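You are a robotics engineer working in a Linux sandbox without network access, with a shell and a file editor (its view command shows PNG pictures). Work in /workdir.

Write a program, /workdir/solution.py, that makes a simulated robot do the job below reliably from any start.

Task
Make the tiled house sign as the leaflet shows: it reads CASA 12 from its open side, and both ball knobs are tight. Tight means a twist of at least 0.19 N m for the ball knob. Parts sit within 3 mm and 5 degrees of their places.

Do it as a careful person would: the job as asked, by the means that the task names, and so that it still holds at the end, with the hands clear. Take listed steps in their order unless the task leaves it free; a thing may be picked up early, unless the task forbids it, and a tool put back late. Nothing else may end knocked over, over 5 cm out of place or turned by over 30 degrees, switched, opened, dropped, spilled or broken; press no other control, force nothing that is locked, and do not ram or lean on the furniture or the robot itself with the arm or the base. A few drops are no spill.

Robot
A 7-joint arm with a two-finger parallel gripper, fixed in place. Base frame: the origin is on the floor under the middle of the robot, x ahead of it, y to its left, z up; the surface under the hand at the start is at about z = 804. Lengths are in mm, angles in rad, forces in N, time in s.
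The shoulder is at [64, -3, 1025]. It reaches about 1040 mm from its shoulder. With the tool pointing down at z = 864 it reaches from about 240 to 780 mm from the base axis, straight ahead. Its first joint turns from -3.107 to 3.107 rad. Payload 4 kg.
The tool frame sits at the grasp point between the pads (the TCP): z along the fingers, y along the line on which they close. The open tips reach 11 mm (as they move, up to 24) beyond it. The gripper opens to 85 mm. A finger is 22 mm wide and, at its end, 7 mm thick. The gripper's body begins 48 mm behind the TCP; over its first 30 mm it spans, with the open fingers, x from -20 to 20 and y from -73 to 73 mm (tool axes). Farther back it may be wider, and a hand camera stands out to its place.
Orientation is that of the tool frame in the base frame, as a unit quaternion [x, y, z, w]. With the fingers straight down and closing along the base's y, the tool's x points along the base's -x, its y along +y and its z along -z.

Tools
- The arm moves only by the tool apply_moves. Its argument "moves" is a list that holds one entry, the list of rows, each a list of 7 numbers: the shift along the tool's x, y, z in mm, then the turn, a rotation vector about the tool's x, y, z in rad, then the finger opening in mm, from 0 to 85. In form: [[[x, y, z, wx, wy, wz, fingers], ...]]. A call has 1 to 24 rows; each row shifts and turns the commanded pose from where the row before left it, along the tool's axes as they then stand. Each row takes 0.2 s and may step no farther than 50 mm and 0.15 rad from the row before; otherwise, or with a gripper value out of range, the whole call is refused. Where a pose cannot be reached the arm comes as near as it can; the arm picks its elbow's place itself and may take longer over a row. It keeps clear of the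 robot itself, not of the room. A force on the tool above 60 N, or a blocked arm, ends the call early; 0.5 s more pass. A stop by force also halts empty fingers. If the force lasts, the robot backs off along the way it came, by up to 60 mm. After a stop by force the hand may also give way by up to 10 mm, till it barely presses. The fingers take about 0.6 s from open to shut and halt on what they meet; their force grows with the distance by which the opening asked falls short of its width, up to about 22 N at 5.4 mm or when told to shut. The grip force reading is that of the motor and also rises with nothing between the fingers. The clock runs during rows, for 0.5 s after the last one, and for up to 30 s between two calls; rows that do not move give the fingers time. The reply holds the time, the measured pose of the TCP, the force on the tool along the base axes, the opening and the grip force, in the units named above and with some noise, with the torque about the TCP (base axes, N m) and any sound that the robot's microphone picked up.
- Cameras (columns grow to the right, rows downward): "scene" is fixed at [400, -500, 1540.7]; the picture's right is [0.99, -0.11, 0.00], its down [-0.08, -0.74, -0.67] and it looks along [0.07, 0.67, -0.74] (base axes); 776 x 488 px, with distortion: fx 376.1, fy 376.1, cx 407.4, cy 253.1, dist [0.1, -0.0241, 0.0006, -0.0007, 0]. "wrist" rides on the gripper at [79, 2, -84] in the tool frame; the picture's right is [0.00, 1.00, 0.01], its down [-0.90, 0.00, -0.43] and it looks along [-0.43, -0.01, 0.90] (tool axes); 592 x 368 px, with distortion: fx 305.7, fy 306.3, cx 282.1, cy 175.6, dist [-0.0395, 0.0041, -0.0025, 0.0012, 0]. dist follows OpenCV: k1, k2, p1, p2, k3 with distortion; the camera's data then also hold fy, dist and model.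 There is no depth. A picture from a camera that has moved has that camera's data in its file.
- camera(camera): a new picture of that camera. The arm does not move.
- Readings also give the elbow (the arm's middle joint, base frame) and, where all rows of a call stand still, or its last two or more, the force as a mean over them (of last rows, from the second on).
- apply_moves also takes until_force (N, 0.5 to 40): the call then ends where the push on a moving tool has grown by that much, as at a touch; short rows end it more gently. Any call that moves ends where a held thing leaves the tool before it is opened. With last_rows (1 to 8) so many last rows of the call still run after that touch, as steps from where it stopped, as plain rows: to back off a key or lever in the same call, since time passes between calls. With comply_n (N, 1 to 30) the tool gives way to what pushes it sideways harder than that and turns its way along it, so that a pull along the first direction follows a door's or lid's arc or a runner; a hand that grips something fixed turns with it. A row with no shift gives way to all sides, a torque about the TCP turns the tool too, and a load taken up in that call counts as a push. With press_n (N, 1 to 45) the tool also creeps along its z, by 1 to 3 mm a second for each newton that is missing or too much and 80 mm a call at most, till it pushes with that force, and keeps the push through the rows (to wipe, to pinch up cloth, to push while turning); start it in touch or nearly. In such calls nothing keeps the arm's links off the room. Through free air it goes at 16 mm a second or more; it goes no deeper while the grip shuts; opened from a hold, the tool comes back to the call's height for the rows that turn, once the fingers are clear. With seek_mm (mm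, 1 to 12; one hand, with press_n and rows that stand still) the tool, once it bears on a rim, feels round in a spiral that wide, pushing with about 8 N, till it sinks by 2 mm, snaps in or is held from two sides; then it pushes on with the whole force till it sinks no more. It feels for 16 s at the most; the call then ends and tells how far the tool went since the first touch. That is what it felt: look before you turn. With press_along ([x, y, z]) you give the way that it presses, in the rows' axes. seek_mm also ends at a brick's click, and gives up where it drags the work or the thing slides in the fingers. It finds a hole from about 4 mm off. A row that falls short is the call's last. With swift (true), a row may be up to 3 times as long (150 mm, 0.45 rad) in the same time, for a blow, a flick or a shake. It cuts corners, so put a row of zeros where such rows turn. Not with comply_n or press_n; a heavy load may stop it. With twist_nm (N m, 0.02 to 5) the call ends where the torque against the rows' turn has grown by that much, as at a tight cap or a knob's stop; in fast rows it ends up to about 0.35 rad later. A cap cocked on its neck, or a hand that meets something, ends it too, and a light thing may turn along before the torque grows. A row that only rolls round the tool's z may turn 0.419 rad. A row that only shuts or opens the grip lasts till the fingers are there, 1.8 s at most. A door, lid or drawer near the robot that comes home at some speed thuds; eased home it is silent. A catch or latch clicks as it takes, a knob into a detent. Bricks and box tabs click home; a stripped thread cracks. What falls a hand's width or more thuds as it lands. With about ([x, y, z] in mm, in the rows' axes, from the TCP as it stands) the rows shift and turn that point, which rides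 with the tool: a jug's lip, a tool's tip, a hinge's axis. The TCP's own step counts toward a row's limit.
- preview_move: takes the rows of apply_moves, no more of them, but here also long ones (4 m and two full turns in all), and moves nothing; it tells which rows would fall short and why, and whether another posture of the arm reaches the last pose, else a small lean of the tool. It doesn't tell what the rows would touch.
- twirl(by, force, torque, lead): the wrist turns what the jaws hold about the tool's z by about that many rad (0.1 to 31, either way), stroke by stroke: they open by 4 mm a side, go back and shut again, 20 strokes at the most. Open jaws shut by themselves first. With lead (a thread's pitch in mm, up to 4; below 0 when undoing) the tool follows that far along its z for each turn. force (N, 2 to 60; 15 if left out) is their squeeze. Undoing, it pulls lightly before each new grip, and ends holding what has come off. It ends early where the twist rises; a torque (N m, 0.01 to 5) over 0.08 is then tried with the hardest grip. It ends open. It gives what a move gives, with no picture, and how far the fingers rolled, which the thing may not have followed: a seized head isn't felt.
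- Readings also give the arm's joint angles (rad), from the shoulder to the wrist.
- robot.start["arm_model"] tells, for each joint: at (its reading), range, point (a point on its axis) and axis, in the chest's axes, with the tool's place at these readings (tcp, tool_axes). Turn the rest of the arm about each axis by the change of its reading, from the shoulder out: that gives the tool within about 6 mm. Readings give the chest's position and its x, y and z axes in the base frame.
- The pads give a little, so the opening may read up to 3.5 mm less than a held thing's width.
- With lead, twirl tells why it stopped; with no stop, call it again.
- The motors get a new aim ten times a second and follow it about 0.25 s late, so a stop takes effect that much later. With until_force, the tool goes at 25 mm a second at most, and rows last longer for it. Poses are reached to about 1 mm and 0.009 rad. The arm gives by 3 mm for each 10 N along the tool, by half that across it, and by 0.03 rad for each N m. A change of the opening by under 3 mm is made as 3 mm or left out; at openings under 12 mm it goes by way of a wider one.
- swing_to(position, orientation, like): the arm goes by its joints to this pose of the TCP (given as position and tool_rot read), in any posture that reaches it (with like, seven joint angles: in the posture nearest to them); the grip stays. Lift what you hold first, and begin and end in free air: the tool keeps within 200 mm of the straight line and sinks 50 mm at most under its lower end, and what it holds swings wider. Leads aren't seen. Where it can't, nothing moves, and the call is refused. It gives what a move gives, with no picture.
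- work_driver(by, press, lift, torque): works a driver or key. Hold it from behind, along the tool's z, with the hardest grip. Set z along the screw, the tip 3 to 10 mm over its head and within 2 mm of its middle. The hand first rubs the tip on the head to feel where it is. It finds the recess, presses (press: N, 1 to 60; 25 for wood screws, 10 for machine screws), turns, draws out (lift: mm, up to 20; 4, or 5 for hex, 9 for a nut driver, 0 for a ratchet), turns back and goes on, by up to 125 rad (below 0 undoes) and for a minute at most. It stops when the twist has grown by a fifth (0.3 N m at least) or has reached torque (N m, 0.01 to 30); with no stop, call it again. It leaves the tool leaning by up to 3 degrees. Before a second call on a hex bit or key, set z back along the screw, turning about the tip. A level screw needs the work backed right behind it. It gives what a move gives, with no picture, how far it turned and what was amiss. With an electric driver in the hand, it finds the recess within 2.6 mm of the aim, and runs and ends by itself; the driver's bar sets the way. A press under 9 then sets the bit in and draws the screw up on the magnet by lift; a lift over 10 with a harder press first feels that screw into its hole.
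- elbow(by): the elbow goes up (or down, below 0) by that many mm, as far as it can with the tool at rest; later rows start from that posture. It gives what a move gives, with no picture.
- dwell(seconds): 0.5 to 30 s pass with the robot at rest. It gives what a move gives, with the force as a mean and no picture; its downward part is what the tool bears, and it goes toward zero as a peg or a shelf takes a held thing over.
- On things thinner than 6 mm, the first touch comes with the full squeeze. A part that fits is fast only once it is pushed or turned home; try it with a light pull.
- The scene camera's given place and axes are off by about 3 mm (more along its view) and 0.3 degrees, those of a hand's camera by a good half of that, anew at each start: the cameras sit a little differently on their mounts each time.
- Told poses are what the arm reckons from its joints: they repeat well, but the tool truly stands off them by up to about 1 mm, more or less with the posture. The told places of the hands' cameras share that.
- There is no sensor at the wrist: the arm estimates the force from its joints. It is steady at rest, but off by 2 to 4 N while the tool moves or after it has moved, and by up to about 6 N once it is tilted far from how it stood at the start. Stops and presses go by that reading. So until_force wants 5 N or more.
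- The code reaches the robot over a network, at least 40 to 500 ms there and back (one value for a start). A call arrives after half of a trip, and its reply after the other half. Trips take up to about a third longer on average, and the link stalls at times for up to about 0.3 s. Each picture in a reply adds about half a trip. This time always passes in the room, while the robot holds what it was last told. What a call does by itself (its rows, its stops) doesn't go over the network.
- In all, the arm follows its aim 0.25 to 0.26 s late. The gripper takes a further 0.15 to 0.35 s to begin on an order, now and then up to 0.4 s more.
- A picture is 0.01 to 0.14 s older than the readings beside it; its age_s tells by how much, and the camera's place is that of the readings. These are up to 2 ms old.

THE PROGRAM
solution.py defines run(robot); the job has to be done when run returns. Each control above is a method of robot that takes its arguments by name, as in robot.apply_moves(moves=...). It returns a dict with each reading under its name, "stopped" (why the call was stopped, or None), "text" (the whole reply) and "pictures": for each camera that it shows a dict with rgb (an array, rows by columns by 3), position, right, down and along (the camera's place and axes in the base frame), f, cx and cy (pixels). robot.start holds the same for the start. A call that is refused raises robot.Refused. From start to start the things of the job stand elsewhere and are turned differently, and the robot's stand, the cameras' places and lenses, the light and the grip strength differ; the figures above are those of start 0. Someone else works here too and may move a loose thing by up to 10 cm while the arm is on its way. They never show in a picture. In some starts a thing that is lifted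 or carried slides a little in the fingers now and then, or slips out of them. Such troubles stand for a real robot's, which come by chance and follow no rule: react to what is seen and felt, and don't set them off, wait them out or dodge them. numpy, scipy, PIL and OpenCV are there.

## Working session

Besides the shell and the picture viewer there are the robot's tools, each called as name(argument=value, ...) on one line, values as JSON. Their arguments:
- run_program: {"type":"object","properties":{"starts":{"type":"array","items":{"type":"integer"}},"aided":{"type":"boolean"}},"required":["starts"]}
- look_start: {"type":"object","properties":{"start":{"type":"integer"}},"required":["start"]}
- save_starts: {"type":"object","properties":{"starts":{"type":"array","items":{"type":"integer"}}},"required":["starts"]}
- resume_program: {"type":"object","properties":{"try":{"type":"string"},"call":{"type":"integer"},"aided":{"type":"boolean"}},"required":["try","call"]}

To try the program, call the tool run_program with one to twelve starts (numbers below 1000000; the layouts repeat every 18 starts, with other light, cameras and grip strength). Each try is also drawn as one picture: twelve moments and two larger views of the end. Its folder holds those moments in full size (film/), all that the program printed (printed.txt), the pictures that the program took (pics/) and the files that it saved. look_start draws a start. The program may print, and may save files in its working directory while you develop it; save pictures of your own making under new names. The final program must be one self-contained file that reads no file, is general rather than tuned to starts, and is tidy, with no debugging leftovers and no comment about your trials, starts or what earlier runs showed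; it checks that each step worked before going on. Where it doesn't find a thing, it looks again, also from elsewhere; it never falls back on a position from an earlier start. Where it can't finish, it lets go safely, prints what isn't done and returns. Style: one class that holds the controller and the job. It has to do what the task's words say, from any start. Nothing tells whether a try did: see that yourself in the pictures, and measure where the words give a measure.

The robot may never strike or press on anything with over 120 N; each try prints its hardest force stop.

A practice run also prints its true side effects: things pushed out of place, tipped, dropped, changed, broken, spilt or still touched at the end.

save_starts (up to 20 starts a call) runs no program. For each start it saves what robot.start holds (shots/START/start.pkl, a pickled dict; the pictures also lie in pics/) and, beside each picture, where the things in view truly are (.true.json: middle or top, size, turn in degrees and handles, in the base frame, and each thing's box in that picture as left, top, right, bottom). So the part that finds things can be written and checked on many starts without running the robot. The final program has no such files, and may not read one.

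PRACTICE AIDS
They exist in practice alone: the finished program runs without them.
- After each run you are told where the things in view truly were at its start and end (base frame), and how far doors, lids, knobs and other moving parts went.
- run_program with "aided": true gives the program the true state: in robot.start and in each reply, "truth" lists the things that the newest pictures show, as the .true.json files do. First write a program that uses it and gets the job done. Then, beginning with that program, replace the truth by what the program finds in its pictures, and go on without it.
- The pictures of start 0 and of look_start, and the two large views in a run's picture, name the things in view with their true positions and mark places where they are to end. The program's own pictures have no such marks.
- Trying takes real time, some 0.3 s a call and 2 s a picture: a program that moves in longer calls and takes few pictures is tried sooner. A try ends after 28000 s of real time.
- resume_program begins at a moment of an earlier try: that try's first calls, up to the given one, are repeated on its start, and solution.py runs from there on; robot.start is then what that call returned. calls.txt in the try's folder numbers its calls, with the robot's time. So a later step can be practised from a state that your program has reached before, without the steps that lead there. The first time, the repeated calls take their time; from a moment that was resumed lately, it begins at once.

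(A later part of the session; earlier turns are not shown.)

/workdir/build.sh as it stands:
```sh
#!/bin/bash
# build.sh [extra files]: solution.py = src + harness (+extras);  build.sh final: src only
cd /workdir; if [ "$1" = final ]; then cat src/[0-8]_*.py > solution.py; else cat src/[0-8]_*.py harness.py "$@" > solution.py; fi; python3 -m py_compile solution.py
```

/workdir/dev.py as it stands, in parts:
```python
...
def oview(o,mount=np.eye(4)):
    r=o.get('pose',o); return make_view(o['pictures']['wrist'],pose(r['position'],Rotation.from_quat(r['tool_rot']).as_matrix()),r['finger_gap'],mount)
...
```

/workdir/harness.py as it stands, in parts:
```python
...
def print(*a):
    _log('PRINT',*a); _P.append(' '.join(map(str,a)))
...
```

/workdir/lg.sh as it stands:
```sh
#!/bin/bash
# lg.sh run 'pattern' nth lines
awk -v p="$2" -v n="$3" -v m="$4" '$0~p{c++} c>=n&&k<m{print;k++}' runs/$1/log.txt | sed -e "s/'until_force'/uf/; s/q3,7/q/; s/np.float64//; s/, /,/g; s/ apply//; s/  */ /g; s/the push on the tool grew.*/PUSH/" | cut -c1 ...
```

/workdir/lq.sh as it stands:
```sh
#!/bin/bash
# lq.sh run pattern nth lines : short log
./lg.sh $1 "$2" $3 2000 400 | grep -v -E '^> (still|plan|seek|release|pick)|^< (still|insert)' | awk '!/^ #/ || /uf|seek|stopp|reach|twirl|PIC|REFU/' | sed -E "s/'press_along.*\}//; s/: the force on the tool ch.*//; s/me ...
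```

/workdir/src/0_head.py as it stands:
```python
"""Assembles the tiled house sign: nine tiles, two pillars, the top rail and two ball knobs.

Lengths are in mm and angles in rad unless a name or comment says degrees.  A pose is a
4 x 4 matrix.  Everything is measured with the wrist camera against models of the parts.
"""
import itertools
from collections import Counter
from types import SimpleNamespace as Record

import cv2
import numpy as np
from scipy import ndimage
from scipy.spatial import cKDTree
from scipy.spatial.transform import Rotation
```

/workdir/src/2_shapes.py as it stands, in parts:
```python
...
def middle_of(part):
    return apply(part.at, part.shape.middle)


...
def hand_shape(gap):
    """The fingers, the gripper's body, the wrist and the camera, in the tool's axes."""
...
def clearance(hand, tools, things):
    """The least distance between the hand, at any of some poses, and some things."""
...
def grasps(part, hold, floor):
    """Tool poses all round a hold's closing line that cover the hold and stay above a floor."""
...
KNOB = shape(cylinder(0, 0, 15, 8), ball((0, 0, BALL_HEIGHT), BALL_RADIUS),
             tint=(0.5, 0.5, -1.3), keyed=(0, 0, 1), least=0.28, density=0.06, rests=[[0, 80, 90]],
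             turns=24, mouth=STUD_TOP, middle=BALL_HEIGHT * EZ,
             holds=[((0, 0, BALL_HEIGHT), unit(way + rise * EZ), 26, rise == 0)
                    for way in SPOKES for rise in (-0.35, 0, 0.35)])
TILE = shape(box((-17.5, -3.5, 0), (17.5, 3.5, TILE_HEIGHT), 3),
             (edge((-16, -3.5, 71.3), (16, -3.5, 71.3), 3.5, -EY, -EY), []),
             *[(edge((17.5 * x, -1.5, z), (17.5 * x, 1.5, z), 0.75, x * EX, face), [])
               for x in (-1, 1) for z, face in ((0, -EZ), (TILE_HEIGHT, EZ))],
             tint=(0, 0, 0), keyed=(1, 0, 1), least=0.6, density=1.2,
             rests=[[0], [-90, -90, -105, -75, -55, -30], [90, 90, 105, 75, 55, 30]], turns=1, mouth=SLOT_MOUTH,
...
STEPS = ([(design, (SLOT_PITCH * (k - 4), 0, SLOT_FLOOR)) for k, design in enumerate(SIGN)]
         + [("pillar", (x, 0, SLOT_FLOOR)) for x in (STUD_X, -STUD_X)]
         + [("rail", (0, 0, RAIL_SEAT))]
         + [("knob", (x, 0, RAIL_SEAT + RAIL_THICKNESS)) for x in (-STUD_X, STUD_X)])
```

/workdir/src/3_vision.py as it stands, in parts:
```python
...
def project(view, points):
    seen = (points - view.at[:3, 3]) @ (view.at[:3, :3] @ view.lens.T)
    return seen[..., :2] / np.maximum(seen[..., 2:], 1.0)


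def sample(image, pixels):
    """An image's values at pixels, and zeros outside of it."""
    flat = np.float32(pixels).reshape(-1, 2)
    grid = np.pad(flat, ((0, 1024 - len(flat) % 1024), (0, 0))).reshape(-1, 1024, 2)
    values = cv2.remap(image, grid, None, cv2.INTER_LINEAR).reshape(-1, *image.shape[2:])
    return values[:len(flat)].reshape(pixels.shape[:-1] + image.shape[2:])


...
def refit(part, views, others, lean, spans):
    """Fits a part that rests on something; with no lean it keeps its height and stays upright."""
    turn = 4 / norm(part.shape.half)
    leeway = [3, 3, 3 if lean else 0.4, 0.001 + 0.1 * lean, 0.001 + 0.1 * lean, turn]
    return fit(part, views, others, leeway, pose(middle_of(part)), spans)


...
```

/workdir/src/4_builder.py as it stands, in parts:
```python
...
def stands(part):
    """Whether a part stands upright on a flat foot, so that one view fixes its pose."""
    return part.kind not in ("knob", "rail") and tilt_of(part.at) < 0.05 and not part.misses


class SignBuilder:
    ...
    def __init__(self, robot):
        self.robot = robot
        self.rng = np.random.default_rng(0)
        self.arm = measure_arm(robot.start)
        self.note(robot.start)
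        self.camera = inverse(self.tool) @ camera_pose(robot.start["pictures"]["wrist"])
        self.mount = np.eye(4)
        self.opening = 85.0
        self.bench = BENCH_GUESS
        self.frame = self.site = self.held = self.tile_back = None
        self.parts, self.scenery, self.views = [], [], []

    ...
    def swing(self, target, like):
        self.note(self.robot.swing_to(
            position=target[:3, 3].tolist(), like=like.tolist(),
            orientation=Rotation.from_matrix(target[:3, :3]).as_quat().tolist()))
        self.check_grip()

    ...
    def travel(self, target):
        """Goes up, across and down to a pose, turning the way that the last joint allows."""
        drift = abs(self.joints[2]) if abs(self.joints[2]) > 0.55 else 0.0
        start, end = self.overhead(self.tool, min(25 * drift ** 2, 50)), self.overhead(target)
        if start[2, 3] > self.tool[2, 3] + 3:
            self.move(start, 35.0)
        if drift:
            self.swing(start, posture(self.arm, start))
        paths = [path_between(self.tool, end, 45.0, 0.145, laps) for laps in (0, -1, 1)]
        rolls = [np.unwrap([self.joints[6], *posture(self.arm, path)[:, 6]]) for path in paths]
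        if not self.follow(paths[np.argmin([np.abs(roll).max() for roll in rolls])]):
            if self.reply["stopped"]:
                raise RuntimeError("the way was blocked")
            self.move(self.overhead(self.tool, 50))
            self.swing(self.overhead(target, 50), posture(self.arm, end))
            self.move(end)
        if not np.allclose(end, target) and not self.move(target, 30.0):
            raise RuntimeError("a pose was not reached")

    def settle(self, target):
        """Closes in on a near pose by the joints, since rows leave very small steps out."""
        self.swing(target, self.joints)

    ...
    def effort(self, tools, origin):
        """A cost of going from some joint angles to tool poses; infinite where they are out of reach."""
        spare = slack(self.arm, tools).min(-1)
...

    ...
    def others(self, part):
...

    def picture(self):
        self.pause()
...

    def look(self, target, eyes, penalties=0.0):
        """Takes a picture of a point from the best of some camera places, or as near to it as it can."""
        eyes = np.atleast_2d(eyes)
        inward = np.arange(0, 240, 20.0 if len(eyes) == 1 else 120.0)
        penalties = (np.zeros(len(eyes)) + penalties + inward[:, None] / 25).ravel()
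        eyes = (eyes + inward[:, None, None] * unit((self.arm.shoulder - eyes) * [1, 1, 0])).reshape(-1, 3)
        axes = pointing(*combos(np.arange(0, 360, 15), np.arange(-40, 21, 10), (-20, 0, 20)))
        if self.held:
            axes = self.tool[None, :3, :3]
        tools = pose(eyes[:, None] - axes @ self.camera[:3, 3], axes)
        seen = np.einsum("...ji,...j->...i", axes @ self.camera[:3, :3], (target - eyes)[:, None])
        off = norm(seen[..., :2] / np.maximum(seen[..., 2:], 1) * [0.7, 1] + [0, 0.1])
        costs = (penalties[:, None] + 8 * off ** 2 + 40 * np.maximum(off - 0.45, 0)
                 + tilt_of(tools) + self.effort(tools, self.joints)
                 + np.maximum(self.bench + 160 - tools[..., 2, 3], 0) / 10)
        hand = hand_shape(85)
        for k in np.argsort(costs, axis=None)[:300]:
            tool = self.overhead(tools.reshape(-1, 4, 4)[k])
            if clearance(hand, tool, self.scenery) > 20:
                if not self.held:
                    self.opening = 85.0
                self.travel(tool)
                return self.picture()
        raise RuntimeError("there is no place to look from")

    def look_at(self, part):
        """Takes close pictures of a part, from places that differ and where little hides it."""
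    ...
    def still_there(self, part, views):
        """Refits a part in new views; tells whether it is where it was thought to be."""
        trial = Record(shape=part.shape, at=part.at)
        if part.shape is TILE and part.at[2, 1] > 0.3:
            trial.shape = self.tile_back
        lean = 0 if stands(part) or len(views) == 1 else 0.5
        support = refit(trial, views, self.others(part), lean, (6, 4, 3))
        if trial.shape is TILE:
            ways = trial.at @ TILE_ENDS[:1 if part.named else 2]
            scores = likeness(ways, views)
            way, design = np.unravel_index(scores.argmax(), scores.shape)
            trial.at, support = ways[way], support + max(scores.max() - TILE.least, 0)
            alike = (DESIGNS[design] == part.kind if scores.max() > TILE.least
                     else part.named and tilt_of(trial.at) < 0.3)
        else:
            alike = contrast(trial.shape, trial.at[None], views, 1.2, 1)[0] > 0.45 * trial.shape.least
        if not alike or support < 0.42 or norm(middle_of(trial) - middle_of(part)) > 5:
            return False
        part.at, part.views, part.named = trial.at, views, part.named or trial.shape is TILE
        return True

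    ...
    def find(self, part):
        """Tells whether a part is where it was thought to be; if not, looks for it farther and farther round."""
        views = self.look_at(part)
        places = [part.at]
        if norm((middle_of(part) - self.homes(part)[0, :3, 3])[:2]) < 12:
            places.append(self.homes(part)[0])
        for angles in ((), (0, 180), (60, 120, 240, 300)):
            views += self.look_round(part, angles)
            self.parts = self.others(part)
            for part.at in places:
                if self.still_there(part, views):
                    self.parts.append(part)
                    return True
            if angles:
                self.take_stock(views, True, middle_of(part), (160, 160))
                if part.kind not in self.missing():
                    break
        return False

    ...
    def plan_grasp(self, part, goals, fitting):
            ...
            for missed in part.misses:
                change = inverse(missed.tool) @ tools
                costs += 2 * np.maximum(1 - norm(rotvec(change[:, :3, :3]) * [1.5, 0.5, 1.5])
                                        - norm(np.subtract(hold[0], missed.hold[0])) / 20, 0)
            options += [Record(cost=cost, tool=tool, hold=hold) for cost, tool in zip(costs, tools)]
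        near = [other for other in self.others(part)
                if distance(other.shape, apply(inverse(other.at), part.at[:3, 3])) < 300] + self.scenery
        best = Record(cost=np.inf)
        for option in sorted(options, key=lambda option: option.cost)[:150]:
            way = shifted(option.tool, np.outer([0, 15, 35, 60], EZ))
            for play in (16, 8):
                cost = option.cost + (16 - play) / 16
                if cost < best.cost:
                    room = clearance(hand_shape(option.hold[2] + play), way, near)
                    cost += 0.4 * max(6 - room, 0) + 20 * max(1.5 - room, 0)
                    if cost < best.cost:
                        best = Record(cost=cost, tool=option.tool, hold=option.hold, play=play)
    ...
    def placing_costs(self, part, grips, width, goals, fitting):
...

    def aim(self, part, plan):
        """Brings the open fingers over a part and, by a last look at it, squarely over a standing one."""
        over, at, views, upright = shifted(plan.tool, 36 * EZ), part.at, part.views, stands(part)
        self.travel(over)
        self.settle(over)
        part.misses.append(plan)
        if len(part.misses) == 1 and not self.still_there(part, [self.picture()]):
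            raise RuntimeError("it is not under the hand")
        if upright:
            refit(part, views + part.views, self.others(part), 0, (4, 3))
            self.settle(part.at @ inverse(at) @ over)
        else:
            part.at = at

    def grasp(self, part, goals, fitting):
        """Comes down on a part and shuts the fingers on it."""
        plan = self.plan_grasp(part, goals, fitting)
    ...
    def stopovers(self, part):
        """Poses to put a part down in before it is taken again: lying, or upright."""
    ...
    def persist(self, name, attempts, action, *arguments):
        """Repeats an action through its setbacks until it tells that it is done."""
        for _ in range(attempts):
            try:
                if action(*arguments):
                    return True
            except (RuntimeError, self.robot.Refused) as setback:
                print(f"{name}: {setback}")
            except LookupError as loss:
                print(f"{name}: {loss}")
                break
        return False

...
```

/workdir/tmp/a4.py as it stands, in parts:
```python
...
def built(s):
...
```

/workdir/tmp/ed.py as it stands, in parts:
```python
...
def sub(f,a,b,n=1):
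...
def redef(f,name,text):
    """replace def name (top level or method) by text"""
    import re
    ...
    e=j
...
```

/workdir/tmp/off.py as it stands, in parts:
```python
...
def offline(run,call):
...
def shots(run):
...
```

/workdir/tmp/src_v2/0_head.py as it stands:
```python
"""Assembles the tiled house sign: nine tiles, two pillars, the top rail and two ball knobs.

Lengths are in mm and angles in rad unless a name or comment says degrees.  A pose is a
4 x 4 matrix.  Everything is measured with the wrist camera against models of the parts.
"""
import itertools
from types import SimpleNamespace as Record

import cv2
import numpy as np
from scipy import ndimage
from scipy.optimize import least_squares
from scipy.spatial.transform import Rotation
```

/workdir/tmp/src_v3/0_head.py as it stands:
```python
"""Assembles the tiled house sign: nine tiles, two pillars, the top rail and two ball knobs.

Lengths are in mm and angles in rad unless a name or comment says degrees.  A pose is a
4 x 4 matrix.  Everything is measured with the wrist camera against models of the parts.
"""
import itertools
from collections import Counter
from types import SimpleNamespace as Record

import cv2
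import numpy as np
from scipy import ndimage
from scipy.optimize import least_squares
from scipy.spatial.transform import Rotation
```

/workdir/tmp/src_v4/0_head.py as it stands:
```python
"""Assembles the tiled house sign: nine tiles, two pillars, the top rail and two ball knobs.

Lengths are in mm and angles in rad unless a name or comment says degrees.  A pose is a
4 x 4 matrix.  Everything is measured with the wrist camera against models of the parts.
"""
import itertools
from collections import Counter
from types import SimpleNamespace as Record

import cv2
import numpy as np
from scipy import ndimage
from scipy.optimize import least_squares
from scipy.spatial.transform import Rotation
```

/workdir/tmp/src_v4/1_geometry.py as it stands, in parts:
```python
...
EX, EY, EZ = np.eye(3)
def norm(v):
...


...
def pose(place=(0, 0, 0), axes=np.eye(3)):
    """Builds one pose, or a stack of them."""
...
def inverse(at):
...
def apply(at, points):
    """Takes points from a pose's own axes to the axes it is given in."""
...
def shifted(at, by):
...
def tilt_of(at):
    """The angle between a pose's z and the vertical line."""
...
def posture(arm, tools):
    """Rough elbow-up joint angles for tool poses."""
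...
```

```bash
cd /workdir && grep -E "^  #|^> (work|set_d|stand)" runs/024_start17/log.txt | awk '/#460 /{f=1} f&&n++<22' | cut -c1-150; python3 - <<'E'
exec(open('/workdir/tmp/off.py').read())
S=shots('024_start17'); b=offline('024_start17',454)
for k in (87,88,89):
    r=S[k]['pose']; T=pose(r['position'],Rotation.from_quat(r['tool_rot']).as_matrix()); print(r['joint angles'],posture(b.arm,T),T[:3,2])
E
grep -h -E "swing" runs/02[24]*/log.txt | wc -l; awk '{for(i=1;i<NF;i++) if($i=="q3,7" && ($(i+1)>1.0||$(i+1)<-1.0)) print FILENAME}' runs/02[24]*/log.txt | uniq -c
```

```text
  #460 REFUSED swing_to it found no way there; nothing moved
> work_on knob (-196.0, 0, 87.5) call 460
> set_down  call 460
  #461 867.5 swing   [539.3, 176.0, 1095.1] F [-4.8, -0.2, -1.4] Mz -0.15 gap 26.2 q3,7 -0.019 -0.257
  #462 872.6 apply 12  [524.3, 406.7, 992.4] F [-0.1, 0.2, -0.7] Mz -0.06 gap 26.2 q3,7 0.377 -2.567
  #463 875.1 apply 4  [522.2, 406.5, 874.2] F [0.4, -0.2, -2.1] Mz -0.01 gap 26.2 q3,7 0.37 -2.581
  #464 876.2 swing   [523.4, 406.3, 874.9] F [-1.1, 1.6, -2.0] Mz 0.03 gap 26.2 q3,7 0.37 -2.581
  #465 878.1 apply 5 {'until_force': 6.0} [522.9, 406.0, 853.1] F [-0.6, 1.7, -1.4] Mz -0.16 gap 26.2 q3,7 0.368 -2.58
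  #466 879.6 apply 3 {'until_force': 6.0} [522.9, 406.5, 849.4] F [-1.5, 1.0, -1.3] Mz -0.08 gap 26.2 q3,7 0.368 -2.58
  #467 881.5 apply 2  [522.9, 406.6, 849.6] F [-0.7, 1.6, -1.5] Mz -0.1 gap 38.4 q3,7 0.368 -2.573 mean force: [-0.83, 1.47, -1.63]
  #468 883.1 apply 3  [523.0, 405.9, 880.3] F [-0.6, 1.5, -2.9] Mz -0.03 gap 38.4 q3,7 0.37 -2.573
> work_on knob (-196.0, 0, 87.5) call 468
  #469 885.2 apply 3  [522.6, 406.9, 972.3] F [-0.2, -0.7, -2.4] Mz -0.05 gap 85.1 q3,7 0.379 -2.576
  #470 886.7 apply 3  [548.3, 419.6, 982.1] F [-1.0, -1.0, -1.4] Mz 0.12 gap 85.1 q3,7 0.319 -2.438
  #472 PIC 89
  #473 893.6 apply 19  [507.4, 430.9, 982.8] F [0.2, 0.0, -0.8] Mz 0.01 gap 85.1 q3,7 -0.169 -0.038
  #475 PIC 90
> stand_up knob call 475
  #476 898.1 apply 3  [522.6, 405.2, 972.0] F [-0.8, 1.3, -2.0] Mz 0.17 gap 42.6 q3,7 -0.093 -0.162
  #477 899.6 apply 3  [523.2, 405.5, 885.1] F [-0.5, 0.1, -0.8] Mz -0.18 gap 42.6 q3,7 -0.086 -0.185
  #478 900.7 swing   [523.1, 405.3, 884.6] F [-0.4, -0.2, -1.5] Mz -0.14 gap 42.6 q3,7 -0.086 -0.185
  #480 PIC 91
[0.817, 1.152, 0.213, 0.468, -0.066, 1.799, -2.62] [ 0.78  1.15  0.    0.46  0.11  1.8  -2.68] [-0.12 -0.27 -0.96]
[-0.876, 1.21, -1.576, 2.445, -0.454, -0.827, -1.281] [-0.02  0.43 -0.    2.47 -2.38  1.05  0.18] [ 0.74  0.59 -0.33]
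[0.803, 0.901, 0.319, 0.667, -0.25, 1.599, -2.438] [ 0.71  0.9   0.    0.66  0.    1.58 -2.54] [ 0.  0. -1.]
644
      2 runs/022_start1/log.txt
      3 runs/022_start13/log.txt
      7 runs/022_start2/log.txt
      6 runs/022_start3/log.txt
      3 runs/024_start0/log.txt
      6 runs/024_start13/log.txt
      3 runs/024_start16/log.txt
      6 runs/024_start17/log.txt
      1 runs/024_start6/log.txt
     42 runs/024_start9/log.txt
```

```bash
cd /workdir && python3 - <<'E'
exec(open('tmp/ed.py').read())
sub(B,'''        if drift:
            self.swing(start, posture(self.arm, start))
''','''        if drift:
            with suppress(self.robot.Refused):
                self.swing(start, posture(self.arm, start))
''')
sub('src/0_head.py',"from collections import Counter\n","from collections import Counter\nfrom contextlib import suppress\n")
sub(B,'''        if not self.held:
            if not self.find(part):''','''        if len(part.misses) > 7:
            self.parts = self.others(part)
            self.scenery.append(part)
            raise RuntimeError("what was taken for it cannot be picked up")
        if not self.held:
            if not self.find(part):''')
sub(B,"except (RuntimeError, self.robot.Refused)","except (RuntimeError, ValueError, self.robot.Refused)")
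E
cat tmp/smoke.py tmp/drop.py; ./build.sh && python3 tmp/smoke.py 6 job
```

```text
# dummy robot: ideal motion, grey pictures; with 'job' the vision is replaced by truth so that all handling code runs
import pickle,runpy,os,sys,numpy as np
from scipy.spatial.transform import Rotation
st=pickle.load(open('/workdir/shots/%s/start.pkl'%sys.argv[1],'rb')); os.makedirs('/workdir/tmp/sm',exist_ok=True)
G={}; exec(open('/workdir/dev.py').read(),G); L=pickle.load(open('tmp/layouts.pkl','rb')); os.chdir('/workdir/tmp/sm'); exec(compile(open('/workdir/solution.py').read(),'/workdir/solution.py','exec'),G)
class Refused(Exception): pass
class R:
    start=st; Refused=Refused
    def __init__(s): s.T=G['pose'](st['position'],Rotation.from_quat(st['tool_rot']).as_matrix()); s.g=85; s.arm=G['measure_arm'](st)
    def o(s,**k): return {**st,'position':s.T[:3,3].round(1).tolist(),'tool_rot':Rotation.from_matrix(s.T[:3,:3]).as_quat(),'finger_gap':s.g,'stopped':None,'text':'','joint angles':(G['posture'](s.arm,s.T)-(s.g>30)*.009).round(3).tolist(),**k}
    def apply_moves(s,moves,**k):
        for r in moves[0]:
            assert np.linalg.norm(r[:3])<=50 and np.linalg.norm(r[3:6])<=.15,r
            s.T=s.T@G['pose'](r[:3],G['rot'](r[3:6])); s.g=r[6] or next((w for w in (7,18,20,26,5,35) if s.g-w in(0,16,12)),s.g-8)
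        return s.o()
    def swing_to(s,position,orientation,like): s.T=G['pose'](position,Rotation.from_quat(orientation).as_matrix()); return s.o()
    def dwell(s,seconds): return s.o()
    def twirl(s,**k): return s.o(stopped='x')
    def camera(s,camera): return s.o()
if 'job' in sys.argv:
    B=G['SignBuilder']; P=G['true_parts'](L[int(sys.argv[1])%18])
    for p in P: vars(p).update(home=None,misses=[],named=True,tight=False,shape=G['SHAPES'][p.kind],surety=1)
    def survey(s):
        s.parts=P; s.frame=P[0]; s.site=P[0].at; s.bench=P[0].at[2,3]; s.views=[s.picture()]; return True
    B.survey=survey; B.still_there=lambda *a:True; G['fit']=lambda *a:1; B.measure_grip=lambda *a:0
G['run'](R())

# injected drops: each part is let fall once, at a random row of its first carry
_D=dict(left=None,done=set(),rng=None)
def _meddle(b,k):
    if _D['rng'] is None: _D['rng']=np.random.default_rng(int(abs(b.robot.start['position'][1]*10)))
    if not b.held or b.held.home in _D['done'] or 'press_n' in k: return
    if _D['left'] is None:
        _D['left']=int(_D['rng'].integers(2,13))
        if _D['rng'].random()>(.5 if b.held.shape is TILE else .7): _D['done'].add(b.held.home); _D['left']=None; return
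    rows=k['moves'][0]
    if _D['left']>=len(rows): _D['left']-=len(rows); return
    j=_D['left']; rows+=[[0.]*7 for _ in range(max(0,j+7-len(rows)))]
    for r in rows[j:j+3]: r[6]=b.held.width+12.
    _log('DROP',b.held.kind,j); _D['done'].add(b.held.home); _D['left']=None
def _main(robot):
    b=_B[0]=SignBuilder(robot); b.survey()
    for st in STEPS:
        if not b.persist(st[0],10,b.work_on,*st): print('FAILED',st[0]); b.persist('w',2,b.withdraw)
        if len(_S)>300: break
 if action(*arguments):
       ~~~~~~^^^^^^^^^^^^
  File "/workdir/solution.py", line 1449, in f
    try: r=g(s,*a,**k)
           ~^^^^^^^^^^
  File "/workdir/solution.py", line 1378, in work_on
    self.pick(part, self.homes(part), True)
    ~~~~~~~~~^^^^^^^^^^^^^^^^^^^^^^^^^^^^^^
  File "/workdir/solution.py", line 1449, in f
    try: r=g(s,*a,**k)
           ~^^^^^^^^^^
  File "/workdir/solution.py", line 1180, in pick
    self.grasp(part, goals, fitting)
    ~~~~~~~~~~^^^^^^^^^^^^^^^^^^^^^^
  File "/workdir/solution.py", line 1158, in grasp
    self.aim(part, plan)
    ~~~~~~~~^^^^^^^^^^^^
  File "/workdir/solution.py", line 1141, in aim
    over, at, views, upright = shifted(plan.tool, 36 * EZ), part.at, part.views, stands(part)
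                                                                     ^^^^^^^^^^
AttributeError: 'types.SimpleNamespace' object has no attribute 'views'
 x1
```

```bash
cd /workdir && python3 - <<'E'
exec(open('tmp/ed.py').read())
sub(B,"part.at, part.views, part.named = trial.at, views, part.named or trial.shape is TILE","part.at, part.named = trial.at, part.named or trial.shape is TILE")
redef(B,'aim','''
    def aim(self, part, plan):
        """Brings the open fingers over a part and, by a last look at it, squarely over a standing one."""
        over, at, upright = shifted(plan.tool, 36 * EZ), part.at, stands(part)
        self.travel(over)
        self.settle(over)
        view = self.picture()
        part.misses.append(plan)
        if len(part.misses) == 1 and not self.still_there(part, [view]):
            raise RuntimeError("it is not under the hand")
        if upright:
            refit(part, [*self.closeups, view], self.others(part), 0, (4, 3))
            self.settle(part.at @ inverse(at) @ over)
        else:
            part.at = at
''')
sub(B,'''        views = self.look_at(part)
        places''','''        views = self.closeups = self.look_at(part)
        places''')
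sub(B,"self.parts, self.scenery, self.views = [], [], []","self.parts, self.scenery, self.views, self.closeups = [], [], [], []")
E
./build.sh && python3 tmp/smoke.py 6 job
```

```text
knob: the hand cannot get at it x20; Not done: knob x1
```

```bash
cd /workdir && python3 tmp/a4.py 'range(18)' 2>&1 | tail -30; grep -E "^(>|<|!) (work|find|plan|stand|insert)" tmp/sm/log.txt | awk '/work_on knob .196/{f=1} f&&n++<14' | cut -c1-150
```

```text
0 [-275. -157.   21.] cost 3.4 tilt 19->71 fit 0.5 [ 317. -210.   21.] cost 3.5 tilt 19->71 fit 0.4
1 [-240.  -41.   20.] cost 4.3 tilt 0->89 fit 0.6 [363. -56.  20.] cost 3.3 tilt 19->71 fit 0.4
2 [ 375. -212.   13.] cost 2.9 tilt 18->61 fit 0.4 [-264. -146.   13.] cost 4.1 tilt 30->71 fit 0.6
3 [-264. -214.   14.] cost 3.9 tilt 30->71 fit 0.4 [ 423. -130.   21.] cost 3.4 tilt 23->66 fit 0.4
4 [-231. -165.   20.] cost 3.4 tilt 19->71 fit 0.4 [ 418. -199.   20.] cost 3.4 tilt 19->71 fit 0.4
5 [-331. -197.   20.] cost 3.4 tilt 19->71 fit 0.5 [ 449. -103.   13.] cost 2.6 tilt 11->66 fit 0.5
6 [-224. -162.   13.] cost 2.7 tilt 19->57 fit 1.0 [235.  28.  13.] NONE fit 0.6
7 [-253. -176.   20.] cost 3.6 tilt 22->71 fit 0.5 [ 408. -192.   20.] cost 3.2 tilt 19->71 fit 0.4
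8 [-304.  -62.   20.] cost 3.3 tilt 19->71 fit 0.4 [434. -75.  20.] cost 3.5 tilt 19->71 fit 0.4
9 [-485.  -29.   13.] cost 5.1 tilt 30->90 fit 0.5 [ 286. -204.   13.] cost 5.3 tilt 13->90 fit 0.4
10 [-388.  -56.   21.] cost 3.0 tilt 19->71 fit 0.4 [ 409. -194.   21.] cost 3.4 tilt 19->71 fit 0.4
11 [-229. -202.   21.] cost 3.4 tilt 25->66 fit 0.4 [453. -52.  21.] cost 3.5 tilt 19->71 fit 0.4
12 [-457. -230.   13.] cost 2.8 tilt 19->57 fit 0.4 [309. -62.  20.] cost 3.3 tilt 22->71 fit 0.4
13 [-422. -143.   20.] cost 3.3 tilt 19->71 fit 0.4 [402. -96.  20.] cost 3.6 tilt 14->75 fit 0.4
14 [-295.  -65.   13.] cost 3.4 tilt 23->66 fit 0.4 [ 425. -166.   21.] cost 3.5 tilt 19->71 fit 0.4
15 [-240. -179.   13.] cost 3.5 tilt 25->66 fit 0.4 [258. -69.  21.] cost 3.4 tilt 23->66 fit 0.4
16 [-311.  -81.   20.] cost 3.3 tilt 19->71 fit 0.5 [ 396. -101.   20.] cost 3.3 tilt 19->71 fit 0.5
17 [-336. -128.   21.] cost 3.6 tilt 14->75 fit 0.5 [391.  29.  13.] cost 2.7 tilt 17->61 fit 0.4
> work_on knob (196.0, 0, 87.5) call 442
> find knob call 442
< find 0.3s True [ 729.08 -196.78  813.  ] tilt 90.0 in frame [256.9   14.66  13.  ]
> stand_up knob call 448
> plan_grasp knob   call 448
! plan_grasp RuntimeError('the hand cannot get at it') 
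! stand_up RuntimeError('the hand cannot get at it') 
! work_on RuntimeError('the hand cannot get at it') 
> work_on knob (196.0, 0, 87.5) call 448
> find knob call 448
< find 0.3s True [ 729.08 -196.78  813.  ] tilt 90.0 in frame [256.9   14.66  13.  ]
> stand_up knob call 454
> plan_grasp knob   call 454
! plan_grasp RuntimeError('the hand cannot get at it') 
```

```bash
cd /workdir && cat > tmp/t5.py <<'E'
import sys; sys.argv=sys.argv[:1]; exec(open('/workdir/tmp/a4.py').read())
b,K=built(6); k=min(K,key=lambda k:k.at[1,3]); k.home=STEPS[13][1]; b.views=[b.v0]; goals=b.stopovers(k)[:48]
print(apply(inverse(b.site),middle_of(k)),(inverse(b.site)@k.at)[:3])
near=b.others(k); out=[]
for hold in KNOB.holds:
    T=grasps(k,hold,b.bench)
    on=b.placing_costs(k,inverse(T)[:,None]@k.at,26,goals,False).min(1,initial=np.inf); c=b.effort(T,b.joints)+b.effort(shifted(T,35*EZ),b.joints)+3*tilt_of(T)**2+on
    for t,cc in zip(T,c):
        if cc<99: out.append((cc,t))
out.sort(key=lambda x:x[0]); print(len(out)); R=[]
for i,(cc,t) in enumerate(out):
    way=shifted(t,np.outer([0,15,35,60],EZ)); R.append((clearance(hand_shape(34),way,near),clearance(hand_shape(34),way,b.scenery),i,cc,*(inverse(b.site)@t)[:3,2],*(inverse(b.site)@t)[:3,1]))
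R=np.array(R); print(R[np.argsort(-R[:,:2].min(1))[:6]]); print(R[R[:,:2].min(1)>1.5][:5])
E
python3 tmp/t5.py; python3 - <<'E'
exec(open('/workdir/tmp/off.py').read())
S=shots('024_start6'); c=np.array([740,-180,815]); o=[]
for k in range(96):
    v=oview(S[k],S[k]['mount']); 
    if sample(v.free,project(v,c))>.5: o.append((round(norm(c-v.at[:3,3])),k))
print(sorted(o)[:6])
E
```

```text
[235.04  27.79  13.  ] [[ -0.52   0.    -0.86 256.9 ]
 [ -0.86  -0.     0.52  14.66]
 [  0.     1.     0.    13.  ]]
214
[[  7.9   34.08 187.    11.94  -0.25   0.05  -0.97   0.2    0.98   0.  ]
 [  7.9   34.08 185.    11.89  -0.25   0.05  -0.97  -0.2   -0.98  -0.  ]
 [  6.22  34.02 170.    10.98  -0.17   0.04  -0.98  -0.2   -0.98  -0.  ]
 [  6.22  34.02 169.    10.94  -0.17   0.04  -0.98   0.2    0.98   0.  ]
 [  5.15  35.05 172.    11.01  -0.17   0.2   -0.97  -0.2   -0.97  -0.16]
 [  5.15  35.05 174.    11.06  -0.17   0.2   -0.97   0.2    0.97   0.16]]
[[  1.58  34.97 163.    10.77  -0.08   0.18  -0.98  -0.2   -0.97  -0.16]
 [  1.58  34.97 166.    10.81  -0.08   0.18  -0.98   0.2    0.97   0.16]
 [  6.22  34.02 169.    10.94  -0.17   0.04  -0.98   0.2    0.98   0.  ]
 [  6.22  34.02 170.    10.98  -0.17   0.04  -0.98  -0.2   -0.98  -0.  ]
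 [  5.15  35.05 172.    11.01  -0.17   0.2   -0.97  -0.2   -0.97  -0.16]]
[(256, 26), (256, 87), (259, 6), (262, 55), (265, 74), (266, 78)]
```

```bash
cd /workdir && sed -i 's/option.cost)\[:150\]/option.cost)[:800]/' src/4_builder.py && ./build.sh && python3 tmp/smoke.py 6 job; grep -E "^(>|<|!) (work|find|plan|stand|insert)" tmp/sm/log.txt | awk '/work_on knob .196/{f=1} f&&n++<24' | grep "^<"| cut -c1-150
```

```text
The sign is finished. x1
< find 0.3s True [ 729.08 -196.78  813.  ] tilt 90.0 in frame [256.9   14.66  13.  ]
< plan_grasp 6.9s (np.float64(10.9), 16, 'tilt', 10)
< stand_up 7.6s 
< work_on 7.9s False
< find 0.3s True [ 529.17 -137.13  813.  ] tilt 90.0 in frame [ 186.87 -181.86   13.  ]
< plan_grasp 1.1s (np.float64(3.4), 16, 'tilt', 19)
< find 0.4s True [708.69 -87.8  887.5 ] tilt 0.0 in frame [147.    0.   87.5]
< plan_grasp 0.4s (np.float64(0.6), 16, 'tilt', 0)
< find 0.4s True [ 711.26 -136.73  887.5 ] tilt 0.0 in frame [196.    0.   87.5]
```

run_program(starts=[4,7,8,10,11,6], aided=true)

```text
start 4: the program ran to its end; ended at 1586 s after 705 calls; force stops 0; side effects: none; picture: runs/025_start4/film.png
truly, at the start (base frame, mm): sign frame middle [600.0, 156.0, 852.0], turned -84.0 degrees; letter s tile middle [525.0, 499.0, 847.0], turned -69.0 degrees; lemon tile middle [600.0, -174.0, 847.0], turned -69.0 degrees; number one tile middle [470.0, -130.0, 847.0], turned 108.0 degrees; letter a tile middle [438.0, 533.0, 847.0], turned 94.0 degrees; flower tile middle [578.0, -99.0, 847.0], turned 109.0 degrees; pillar middle [403.0, 475.0, 848.0], turned -101.0 degrees; letter a tile middle [539.0, 429.0, 847.0], turned -74.0 degrees; number two tile middle [590.0, -247.0, 847.0], turned -77.0 degrees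; lemon tile middle [513.0, 559.0, 847.0], turned -71.0 degrees; letter c tile middle [466.0, 473.0, 847.0], turned -80.0 degrees; pillar middle [408.0, -199.0, 848.0], turned -134.0 degrees; top rail middle [460.0, 129.0, 836.0], turned -91.0 degrees; ball knob middle [406.0, 372.0, 822.0], turned 59.0 degrees; ball knob middle [446.0, -287.0, 822.0], turned -179.0 degrees; right tile rack middle [509.0, -195.0, 817.0], turned -74.0 degrees
truly, at the end (base frame, mm): sign frame middle [600.0, 156.0, 852.0], turned -85.0 degrees; letter s tile middle [596.0, 195.0, 845.0], turned -85.0 degrees; lemon tile middle [615.0, 1.0, 845.0], turned -85.0 degrees; number one tile middle [607.0, 79.0, 845.0], turned -85.0 degrees; letter a tile middle [600.0, 156.0, 845.0], turned -85.0 degrees; flower tile middle [603.0, 117.0, 845.0], turned -85.0 degrees; pillar middle [582.0, 351.0, 846.0], turned -86.0 degrees; letter a tile middle [592.0, 234.0, 845.0], turned -85.0 degrees; number two tile middle [611.0, 40.0, 845.0], turned -85.0 degrees; lemon tile middle [585.0, 312.0, 845.0], turned -85.0 degrees; letter c tile middle [588.0, 273.0, 845.0], turned -85.0 degrees; pillar middle [618.0, -39.0, 846.0], turned 16.0 degrees; top rail middle [600.0, 155.0, 905.0], turned -85.0 degrees; ball knob middle [581.0, 351.0, 908.0], turned -21.0 degrees; ball knob middle [618.0, -39.0, 908.0], turned -35.0 degrees; sign leaflet middle [743.0, 159.0, 934.0], turned -84.0 degrees
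truly, parts that move: calculator four key slides from 0 (shut) to 2 (open) mm: -0 at the start, -0 to -0 on the way, -0 at the end
The sign is finished. x1

start 7: the program ran to its end; ended at 1278 s after 635 calls; force stops 0; side effects: none; picture: runs/025_start7/film.png
truly, at the start (base frame, mm): sign frame middle [622.0, -11.0, 848.0], turned -89.0 degrees; letter s tile middle [464.0, 390.0, 843.0], turned -92.0 degrees; lemon tile middle [628.0, -404.0, 843.0], turned -90.0 degrees; number one tile middle [628.0, -281.0, 843.0], turned -99.0 degrees; letter a tile middle [600.0, -345.0, 843.0], turned 78.0 degrees; flower tile middle [468.0, 340.0, 843.0], turned 66.0 degrees; pillar middle [406.0, 357.0, 844.0], turned -117.0 degrees; letter a tile middle [573.0, 298.0, 843.0], turned -98.0 degrees; number two tile middle [533.0, -287.0, 843.0], turned -89.0 degrees; lemon tile middle [551.0, 360.0, 843.0], turned -94.0 degrees; letter c tile middle [566.0, 242.0, 843.0], turned -96.0 degrees; pillar middle [447.0, -302.0, 844.0], turned 5.0 degrees; top rail middle [423.0, -14.0, 837.0], turned 100.0 degrees; ball knob middle [446.0, 243.0, 818.0], turned -45.0 degrees; ball knob middle [439.0, -428.0, 818.0], turned -159.0 degrees; rail rest middle [432.0, -30.0, 807.0], turned -85.0 degrees
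truly, at the end (base frame, mm): sign frame middle [622.0, -12.0, 848.0], turned -89.0 degrees; letter s tile middle [621.0, 27.0, 841.0], turned -89.0 degrees; lemon tile middle [624.0, -168.0, 841.0], turned -89.0 degrees; number one tile middle [623.0, -91.0, 841.0], turned -89.0 degrees; letter a tile middle [621.0, -12.0, 841.0], turned -89.0 degrees; flower tile middle [622.0, -51.0, 841.0], turned -89.0 degrees; pillar middle [620.0, 184.0, 842.0], turned -110.0 degrees; letter a tile middle [621.0, 65.0, 841.0], turned -89.0 degrees; number two tile middle [623.0, -129.0, 841.0], turned -89.0 degrees; lemon tile middle [620.0, 144.0, 841.0], turned -89.0 degrees; letter c tile middle [620.0, 105.0, 841.0], turned -89.0 degrees; pillar middle [624.0, -209.0, 842.0], turned 158.0 degrees; top rail middle [621.0, -13.0, 901.0], turned 91.0 degrees; ball knob middle [619.0, 184.0, 904.0], turned 86.0 degrees; ball knob middle [625.0, -208.0, 904.0], turned 55.0 degrees; sign leaflet middle [768.0, 7.0, 930.0], turned -88.0 degrees
The sign is finished. x1

start 8: the program ran to its end; ended at 1351 s after 631 calls; force stops 0; side effects: none; picture: runs/025_start8/film.png
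truly, at the start (base frame, mm): sign frame middle [592.0, -49.0, 855.0], turned -99.0 degrees; letter s tile middle [537.0, 326.0, 850.0], turned -77.0 degrees; lemon tile middle [628.0, 351.0, 850.0], turned -79.0 degrees; number one tile middle [545.0, -340.0, 850.0], turned 83.0 degrees; letter a tile middle [532.0, -482.0, 850.0], turned -99.0 degrees; flower tile middle [513.0, 369.0, 850.0], turned -64.0 degrees; pillar middle [437.0, 345.0, 851.0], turned -83.0 degrees; letter a tile middle [524.0, -393.0, 850.0], turned -106.0 degrees; number two tile middle [648.0, 279.0, 850.0], turned 108.0 degrees; lemon tile middle [442.0, -320.0, 850.0], turned 73.0 degrees; letter c tile middle [584.0, 404.0, 850.0], turned -84.0 degrees; pillar middle [396.0, -330.0, 851.0], turned 9.0 degrees; top rail middle [445.0, -16.0, 838.0], turned -109.0 degrees; ball knob middle [580.0, 267.0, 825.0], turned -14.0 degrees; ball knob middle [452.0, -460.0, 825.0], turned -18.0 degrees; rail rest middle [422.0, -15.0, 814.0], turned -83.0 degrees
truly, at the end (base frame, mm): sign frame middle [592.0, -49.0, 855.0], turned -99.0 degrees; letter s tile middle [598.0, -10.0, 848.0], turned -99.0 degrees; lemon tile middle [616.0, 106.0, 848.0], turned -99.0 degrees; number one tile middle [581.0, -125.0, 848.0], turned -99.0 degrees; letter a tile middle [592.0, -48.0, 848.0], turned -99.0 degrees; flower tile middle [587.0, -87.0, 848.0], turned -99.0 degrees; pillar middle [622.0, 145.0, 849.0], turned -142.0 degrees; letter a tile middle [604.0, 28.0, 848.0], turned -99.0 degrees; number two tile middle [575.0, -164.0, 848.0], turned -99.0 degrees; lemon tile middle [569.0, -203.0, 848.0], turned -99.0 degrees; letter c tile middle [610.0, 67.0, 848.0], turned -99.0 degrees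; pillar middle [562.0, -243.0, 849.0], turned -84.0 degrees; top rail middle [593.0, -49.0, 908.0], turned -99.0 degrees; ball knob middle [622.0, 145.0, 911.0], turned 76.0 degrees; ball knob middle [563.0, -243.0, 911.0], turned 81.0 degrees; right tile rack middle [455.0, -391.0, 820.0], turned -100.0 degrees
The sign is finished. x1

start 10: the program ran to its end; ended at 1362 s after 655 calls; force stops 0; side effects: none; picture: runs/025_start10/film.png
truly, at the start (base frame, mm): sign frame middle [522.0, 114.0, 854.0], turned -86.0 degrees; letter s tile middle [453.0, 390.0, 850.0], turned -92.0 degrees; lemon tile middle [528.0, -237.0, 850.0], turned 99.0 degrees; number one tile middle [378.0, 496.0, 850.0], turned -79.0 degrees; letter a tile middle [477.0, 507.0, 850.0], turned 88.0 degrees; flower tile middle [499.0, -178.0, 850.0], turned 77.0 degrees; pillar middle [311.0, 508.0, 850.0], turned 69.0 degrees; letter a tile middle [410.0, 434.0, 850.0], turned -100.0 degrees; number two tile middle [484.0, -308.0, 850.0], turned -78.0 degrees; lemon tile middle [475.0, 441.0, 850.0], turned -91.0 degrees; letter c tile middle [419.0, -199.0, 850.0], turned 79.0 degrees; pillar middle [337.0, -195.0, 850.0], turned -35.0 degrees; top rail middle [371.0, 77.0, 843.0], turned -88.0 degrees; ball knob middle [443.0, 503.0, 825.0], turned -33.0 degrees; ball knob middle [354.0, -314.0, 825.0], turned 157.0 degrees; rail rest middle [374.0, 93.0, 813.0], turned -94.0 degrees
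truly, at the end (base frame, mm): sign frame middle [521.0, 114.0, 854.0], turned -86.0 degrees; letter s tile middle [519.0, 153.0, 848.0], turned -86.0 degrees; lemon tile middle [532.0, -42.0, 848.0], turned -86.0 degrees; number one tile middle [527.0, 36.0, 848.0], turned -86.0 degrees; letter a tile middle [522.0, 114.0, 848.0], turned -86.0 degrees; flower tile middle [524.0, 75.0, 848.0], turned -86.0 degrees; pillar middle [507.0, 309.0, 848.0], turned 30.0 degrees; letter a tile middle [516.0, 191.0, 848.0], turned -86.0 degrees; number two tile middle [529.0, -2.0, 848.0], turned -86.0 degrees; lemon tile middle [511.0, 270.0, 848.0], turned -86.0 degrees; letter c tile middle [513.0, 231.0, 848.0], turned -86.0 degrees; pillar middle [535.0, -82.0, 848.0], turned -144.0 degrees; top rail middle [521.0, 115.0, 908.0], turned -86.0 degrees; ball knob middle [508.0, 310.0, 911.0], turned 134.0 degrees; ball knob middle [535.0, -81.0, 911.0], turned -75.0 degrees; sign leaflet middle [677.0, 120.0, 937.0], turned -88.0 degrees
truly, parts that move: calculator seven key slides from 0 (shut) to 2 (open) mm: -0 at the start, -0 to -0 on the way, -0 at the end; calculator four key slides from 0 (shut) to 2 (open) mm: -0 at the start, -0 to -0 on the way, -0 at the end
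The sign is finished. x1

start 11: the program ran to its end; ended at 1671 s after 659 calls; force stops 0; side effects: none; picture: runs/025_start11/film.png
truly, at the start (base frame, mm): sign frame middle [556.0, -3.0, 840.0], turned -97.0 degrees; letter s tile middle [565.0, 397.0, 836.0], turned 98.0 degrees; lemon tile middle [439.0, 326.0, 836.0], turned 97.0 degrees; number one tile middle [495.0, -337.0, 836.0], turned 93.0 degrees; letter a tile middle [441.0, 394.0, 836.0], turned -88.0 degrees; flower tile middle [545.0, 344.0, 836.0], turned 93.0 degrees; pillar middle [370.0, 356.0, 837.0], turned -133.0 degrees; letter a tile middle [505.0, -422.0, 836.0], turned 84.0 degrees; number two tile middle [412.0, -307.0, 836.0], turned -96.0 degrees; lemon tile middle [526.0, 283.0, 836.0], turned -102.0 degrees; letter c tile middle [513.0, -287.0, 836.0], turned -87.0 degrees; pillar middle [347.0, -334.0, 837.0], turned -46.0 degrees; top rail middle [413.0, -4.0, 829.0], turned -74.0 degrees; ball knob middle [378.0, 253.0, 811.0], turned 56.0 degrees; ball knob middle [450.0, -440.0, 811.0], turned -5.0 degrees; right tile rack middle [437.0, -357.0, 805.0], turned -87.0 degrees
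truly, at the end (base frame, mm): sign frame middle [556.0, -3.0, 840.0], turned -97.0 degrees; letter s tile middle [560.0, 36.0, 834.0], turned -97.0 degrees; lemon tile middle [537.0, -158.0, 834.0], turned -97.0 degrees; number one tile middle [546.0, -80.0, 834.0], turned -97.0 degrees; letter a tile middle [564.0, 75.0, 834.0], turned -97.0 degrees; flower tile middle [551.0, -41.0, 834.0], turned -97.0 degrees; pillar middle [578.0, 192.0, 835.0], turned -133.0 degrees; letter a tile middle [556.0, -3.0, 834.0], turned -97.0 degrees; number two tile middle [542.0, -119.0, 834.0], turned -97.0 degrees; lemon tile middle [574.0, 153.0, 834.0], turned -97.0 degrees; letter c tile middle [569.0, 113.0, 834.0], turned -97.0 degrees; pillar middle [532.0, -198.0, 835.0], turned 93.0 degrees; top rail middle [555.0, -2.0, 894.0], turned -97.0 degrees; ball knob middle [578.0, 192.0, 897.0], turned -4.0 degrees; ball knob middle [533.0, -197.0, 897.0], turned -137.0 degrees; right tile rack middle [437.0, -357.0, 805.0], turned -87.0 degrees
The sign is finished. x1

start 6: the program ran to its end; ended at 1281 s after 678 calls; force stops 0; side effects: none; picture: runs/025_start6/film.png
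truly, at the start (base frame, mm): sign frame middle [701.0, 59.0, 856.0], turned -87.0 degrees; letter s tile middle [649.0, 419.0, 852.0], turned -83.0 degrees; lemon tile middle [553.0, 424.0, 852.0], turned -70.0 degrees; number one tile middle [640.0, 354.0, 852.0], turned 92.0 degrees; letter a tile middle [641.0, 484.0, 852.0], turned -83.0 degrees; flower tile middle [700.0, -357.0, 852.0], turned 93.0 degrees; pillar middle [472.0, 459.0, 853.0], turned -147.0 degrees; letter a tile middle [672.0, -238.0, 852.0], turned 78.0 degrees; number two tile middle [596.0, -230.0, 852.0], turned -74.0 degrees; lemon tile middle [697.0, -291.0, 852.0], turned 93.0 degrees; letter c tile middle [562.0, 474.0, 852.0], turned 97.0 degrees; pillar middle [520.0, -261.0, 853.0], turned -77.0 degrees; top rail middle [585.0, 72.0, 844.0], turned -84.0 degrees; ball knob middle [524.0, 269.0, 818.0], turned 143.0 degrees; ball knob middle [738.0, -180.0, 819.0], turned 152.0 degrees; rail rest middle [541.0, 38.0, 815.0], turned -105.0 degrees
truly, at the end (base frame, mm): sign frame middle [701.0, 58.0, 856.0], turned -87.0 degrees; letter s tile middle [699.0, 97.0, 850.0], turned -87.0 degrees; lemon tile middle [693.0, 214.0, 850.0], turned -87.0 degrees; number one tile middle [704.0, -20.0, 850.0], turned -87.0 degrees; letter a tile middle [697.0, 135.0, 850.0], turned -87.0 degrees; flower tile middle [703.0, 19.0, 850.0], turned -87.0 degrees; pillar middle [691.0, 254.0, 851.0], turned -47.0 degrees; letter a tile middle [700.0, 58.0, 850.0], turned -87.0 degrees; number two tile middle [706.0, -60.0, 850.0], turned -87.0 degrees; lemon tile middle [708.0, -98.0, 850.0], turned -88.0 degrees; letter c tile middle [695.0, 174.0, 850.0], turned -87.0 degrees; pillar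 middle [710.0, -138.0, 851.0], turned 46.0 degrees; top rail middle [701.0, 59.0, 910.0], turned -87.0 degrees; ball knob middle [687.0, 221.0, 913.0], turned -12.0 degrees; ball knob middle [735.0, 188.0, 818.0], turned 15.0 degrees; sign leaflet middle [862.0, 67.0, 939.0], turned -88.0 degrees
rail: it is not under the hand x1; knob: it is no longer where it was x2; knob: the hand cannot get at it x15; Not done: knob, knob x1
```

```bash
cd /workdir && cp -r src tmp/src_v5; ./lq.sh 025_start6 'work_on knob' 1 50 150 | grep -v "^ fit"
```

```text
> work_on knob (-196.0,0,87.5) call 431
> find knob call 431
p83 p84  fit knob 0.84 [ 0.06 0.51 -0.02] [-13.9 11.9 1.7]
< find 0.3s True [536.19 282.97 813.37] tilt 74.8 in frame [-231.5 -153.57 7.08]
> stand_up knob call 437
< plan_grasp 0.9s ((2.7),16,'tilt',18)
p85  fit knob 0.82 [ 0.52 -0.21 -0.03] [-0. 0. -7.1]
 #444 676.9 8 {uf: 6.0} [518.2,259.8,837.1] F [2.1,1.7,2.0] gap 41.6 q -0.037 1.124
 #446 680.4 5 {uf: 18.0} [517.5,259.8,861.2] F [1.2,0.2,0.5] gap 27.3 q -0.021 1.096
p86 p87  fit knob 0.68 [ 0. 0.02 -0. ] [ 2.1 -0. -0.1]
 hand knob 0.68 [ 0.11 0.02 -0.06] [ 2.1 -2.5 -0.1] foot [ 0.17 0.07 -0.04]
> set_down call 457
 #462 700.5 5 {uf: 6.0} [686.1,192.8,933.8] F [0.8,1.4,0.7] gap 27.3 q 0.162 -0.489
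 #463 702.0 4 {uf: 6.0} [686.0,192.7,933.6] F [0.5,1.1,1.1] gap 27.3 q 0.159 -0.478 stopped in row 4
 #464 703.7 4 {uf: 6.0} [685.8,192.9,933.7] F [0.5,1.1,0.4] gap 27.3 q 0.159 -0.473 stopped in row 4
> work_on knob (-196.0,0,87.5) call 466
> find knob call 466
p88 p89  fit knob 0.78 [-0.33 -1. 5.19] [12.6 -6.6 0.2]
p90 p91 < seek 3.1s []
p92 p93 p94 p95 < seek 6.0s []
< find 10.1s False [693.61 205.87 893.78] tilt 0.0 in frame [-147. 0. 87.5]
! work_on RuntimeError('it is no longer where it was') 
PRINT knob: it is no longer where it was
> work_on knob (-196.0,0,87.5) call 495
> find knob call 495
p96 p97  fit knob 0.84 [-0.1 -0.06 -0.16] [ 43.3 -23. -8.6]
< find 0.3s True [ 729.22 -196.86 817.59] tilt 86.2 in frame [256.97 16.41 11.31]
> stand_up knob call 501
< plan_grasp 5.9s ((6.9),16,'tilt',9)
p98  fit knob 0.84 [0.33 0.01 0.03] [-0. 0. 13.9]
 #507 792.1 8 {uf: 6.0} [740.0,-176.4,836.9] F [1.0,0.6,1.9] gap 42.4 q -0.466 1.628
 #509 795.8 5 {uf: 18.0} [740.2,-176.6,861.7] F [1.8,1.0,0.7] gap 26.8 q -0.466 1.632
< pick 5.9s 
p99 p100  fit knob 0.59 [-0. -0.02 -0. ] [-0.1 -0. 0.2]
 hand knob 0.59 [-0.21 -0.02 0.54] [ -0.1 -23.4 0.2] foot [-0.19 -0.01 1.1 ]
> set_down call 519
 #524 814.3 5 {uf: 6.0} [550.6,-147.3,840.6] F [1.3,0.4,0.7] gap 26.8 q -0.098 0.007
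 #525 815.7 4 {uf: 6.0} [550.4,-146.6,837.4] F [0.9,0.4,2.5] gap 26.8 q -0.096 0.003
< stand_up 6.8s 
< work_on 7.2s False
> work_on knob (-196.0,0,87.5) call 527
> find knob call 527
p101 p102  fit knob 0.84 [0.45 0.36 0.4 ] [-2.5 -4.4 19.8]
< find 0.3s True [ 530.24 -136.38 817.84] tilt 85.9 in frame [ 187.1 -179.46 11.56]
> stand_up knob call 534
< plan_grasp 0.9s ((3.1),16,'tilt',20)
p103  fit knob 0.74 [ 0.2 -0.04 -0.05] [-0. -0. 4.6]
 #540 836.2 8 {uf: 6.0} [558.0,-150.0,836.9] F [2.2,0.3,0.5] gap 42.1 q -0.609 2.304
 #542 839.2 5 {uf: 18.0} [558.6,-150.2,860.9] F [1.9,1.1,0.1] gap 27.3 q -0.614 2.304
p104 p105  fit knob 0.71 [ 0. 0.46 -0. ] [-1.4 -0. 0.1]
```

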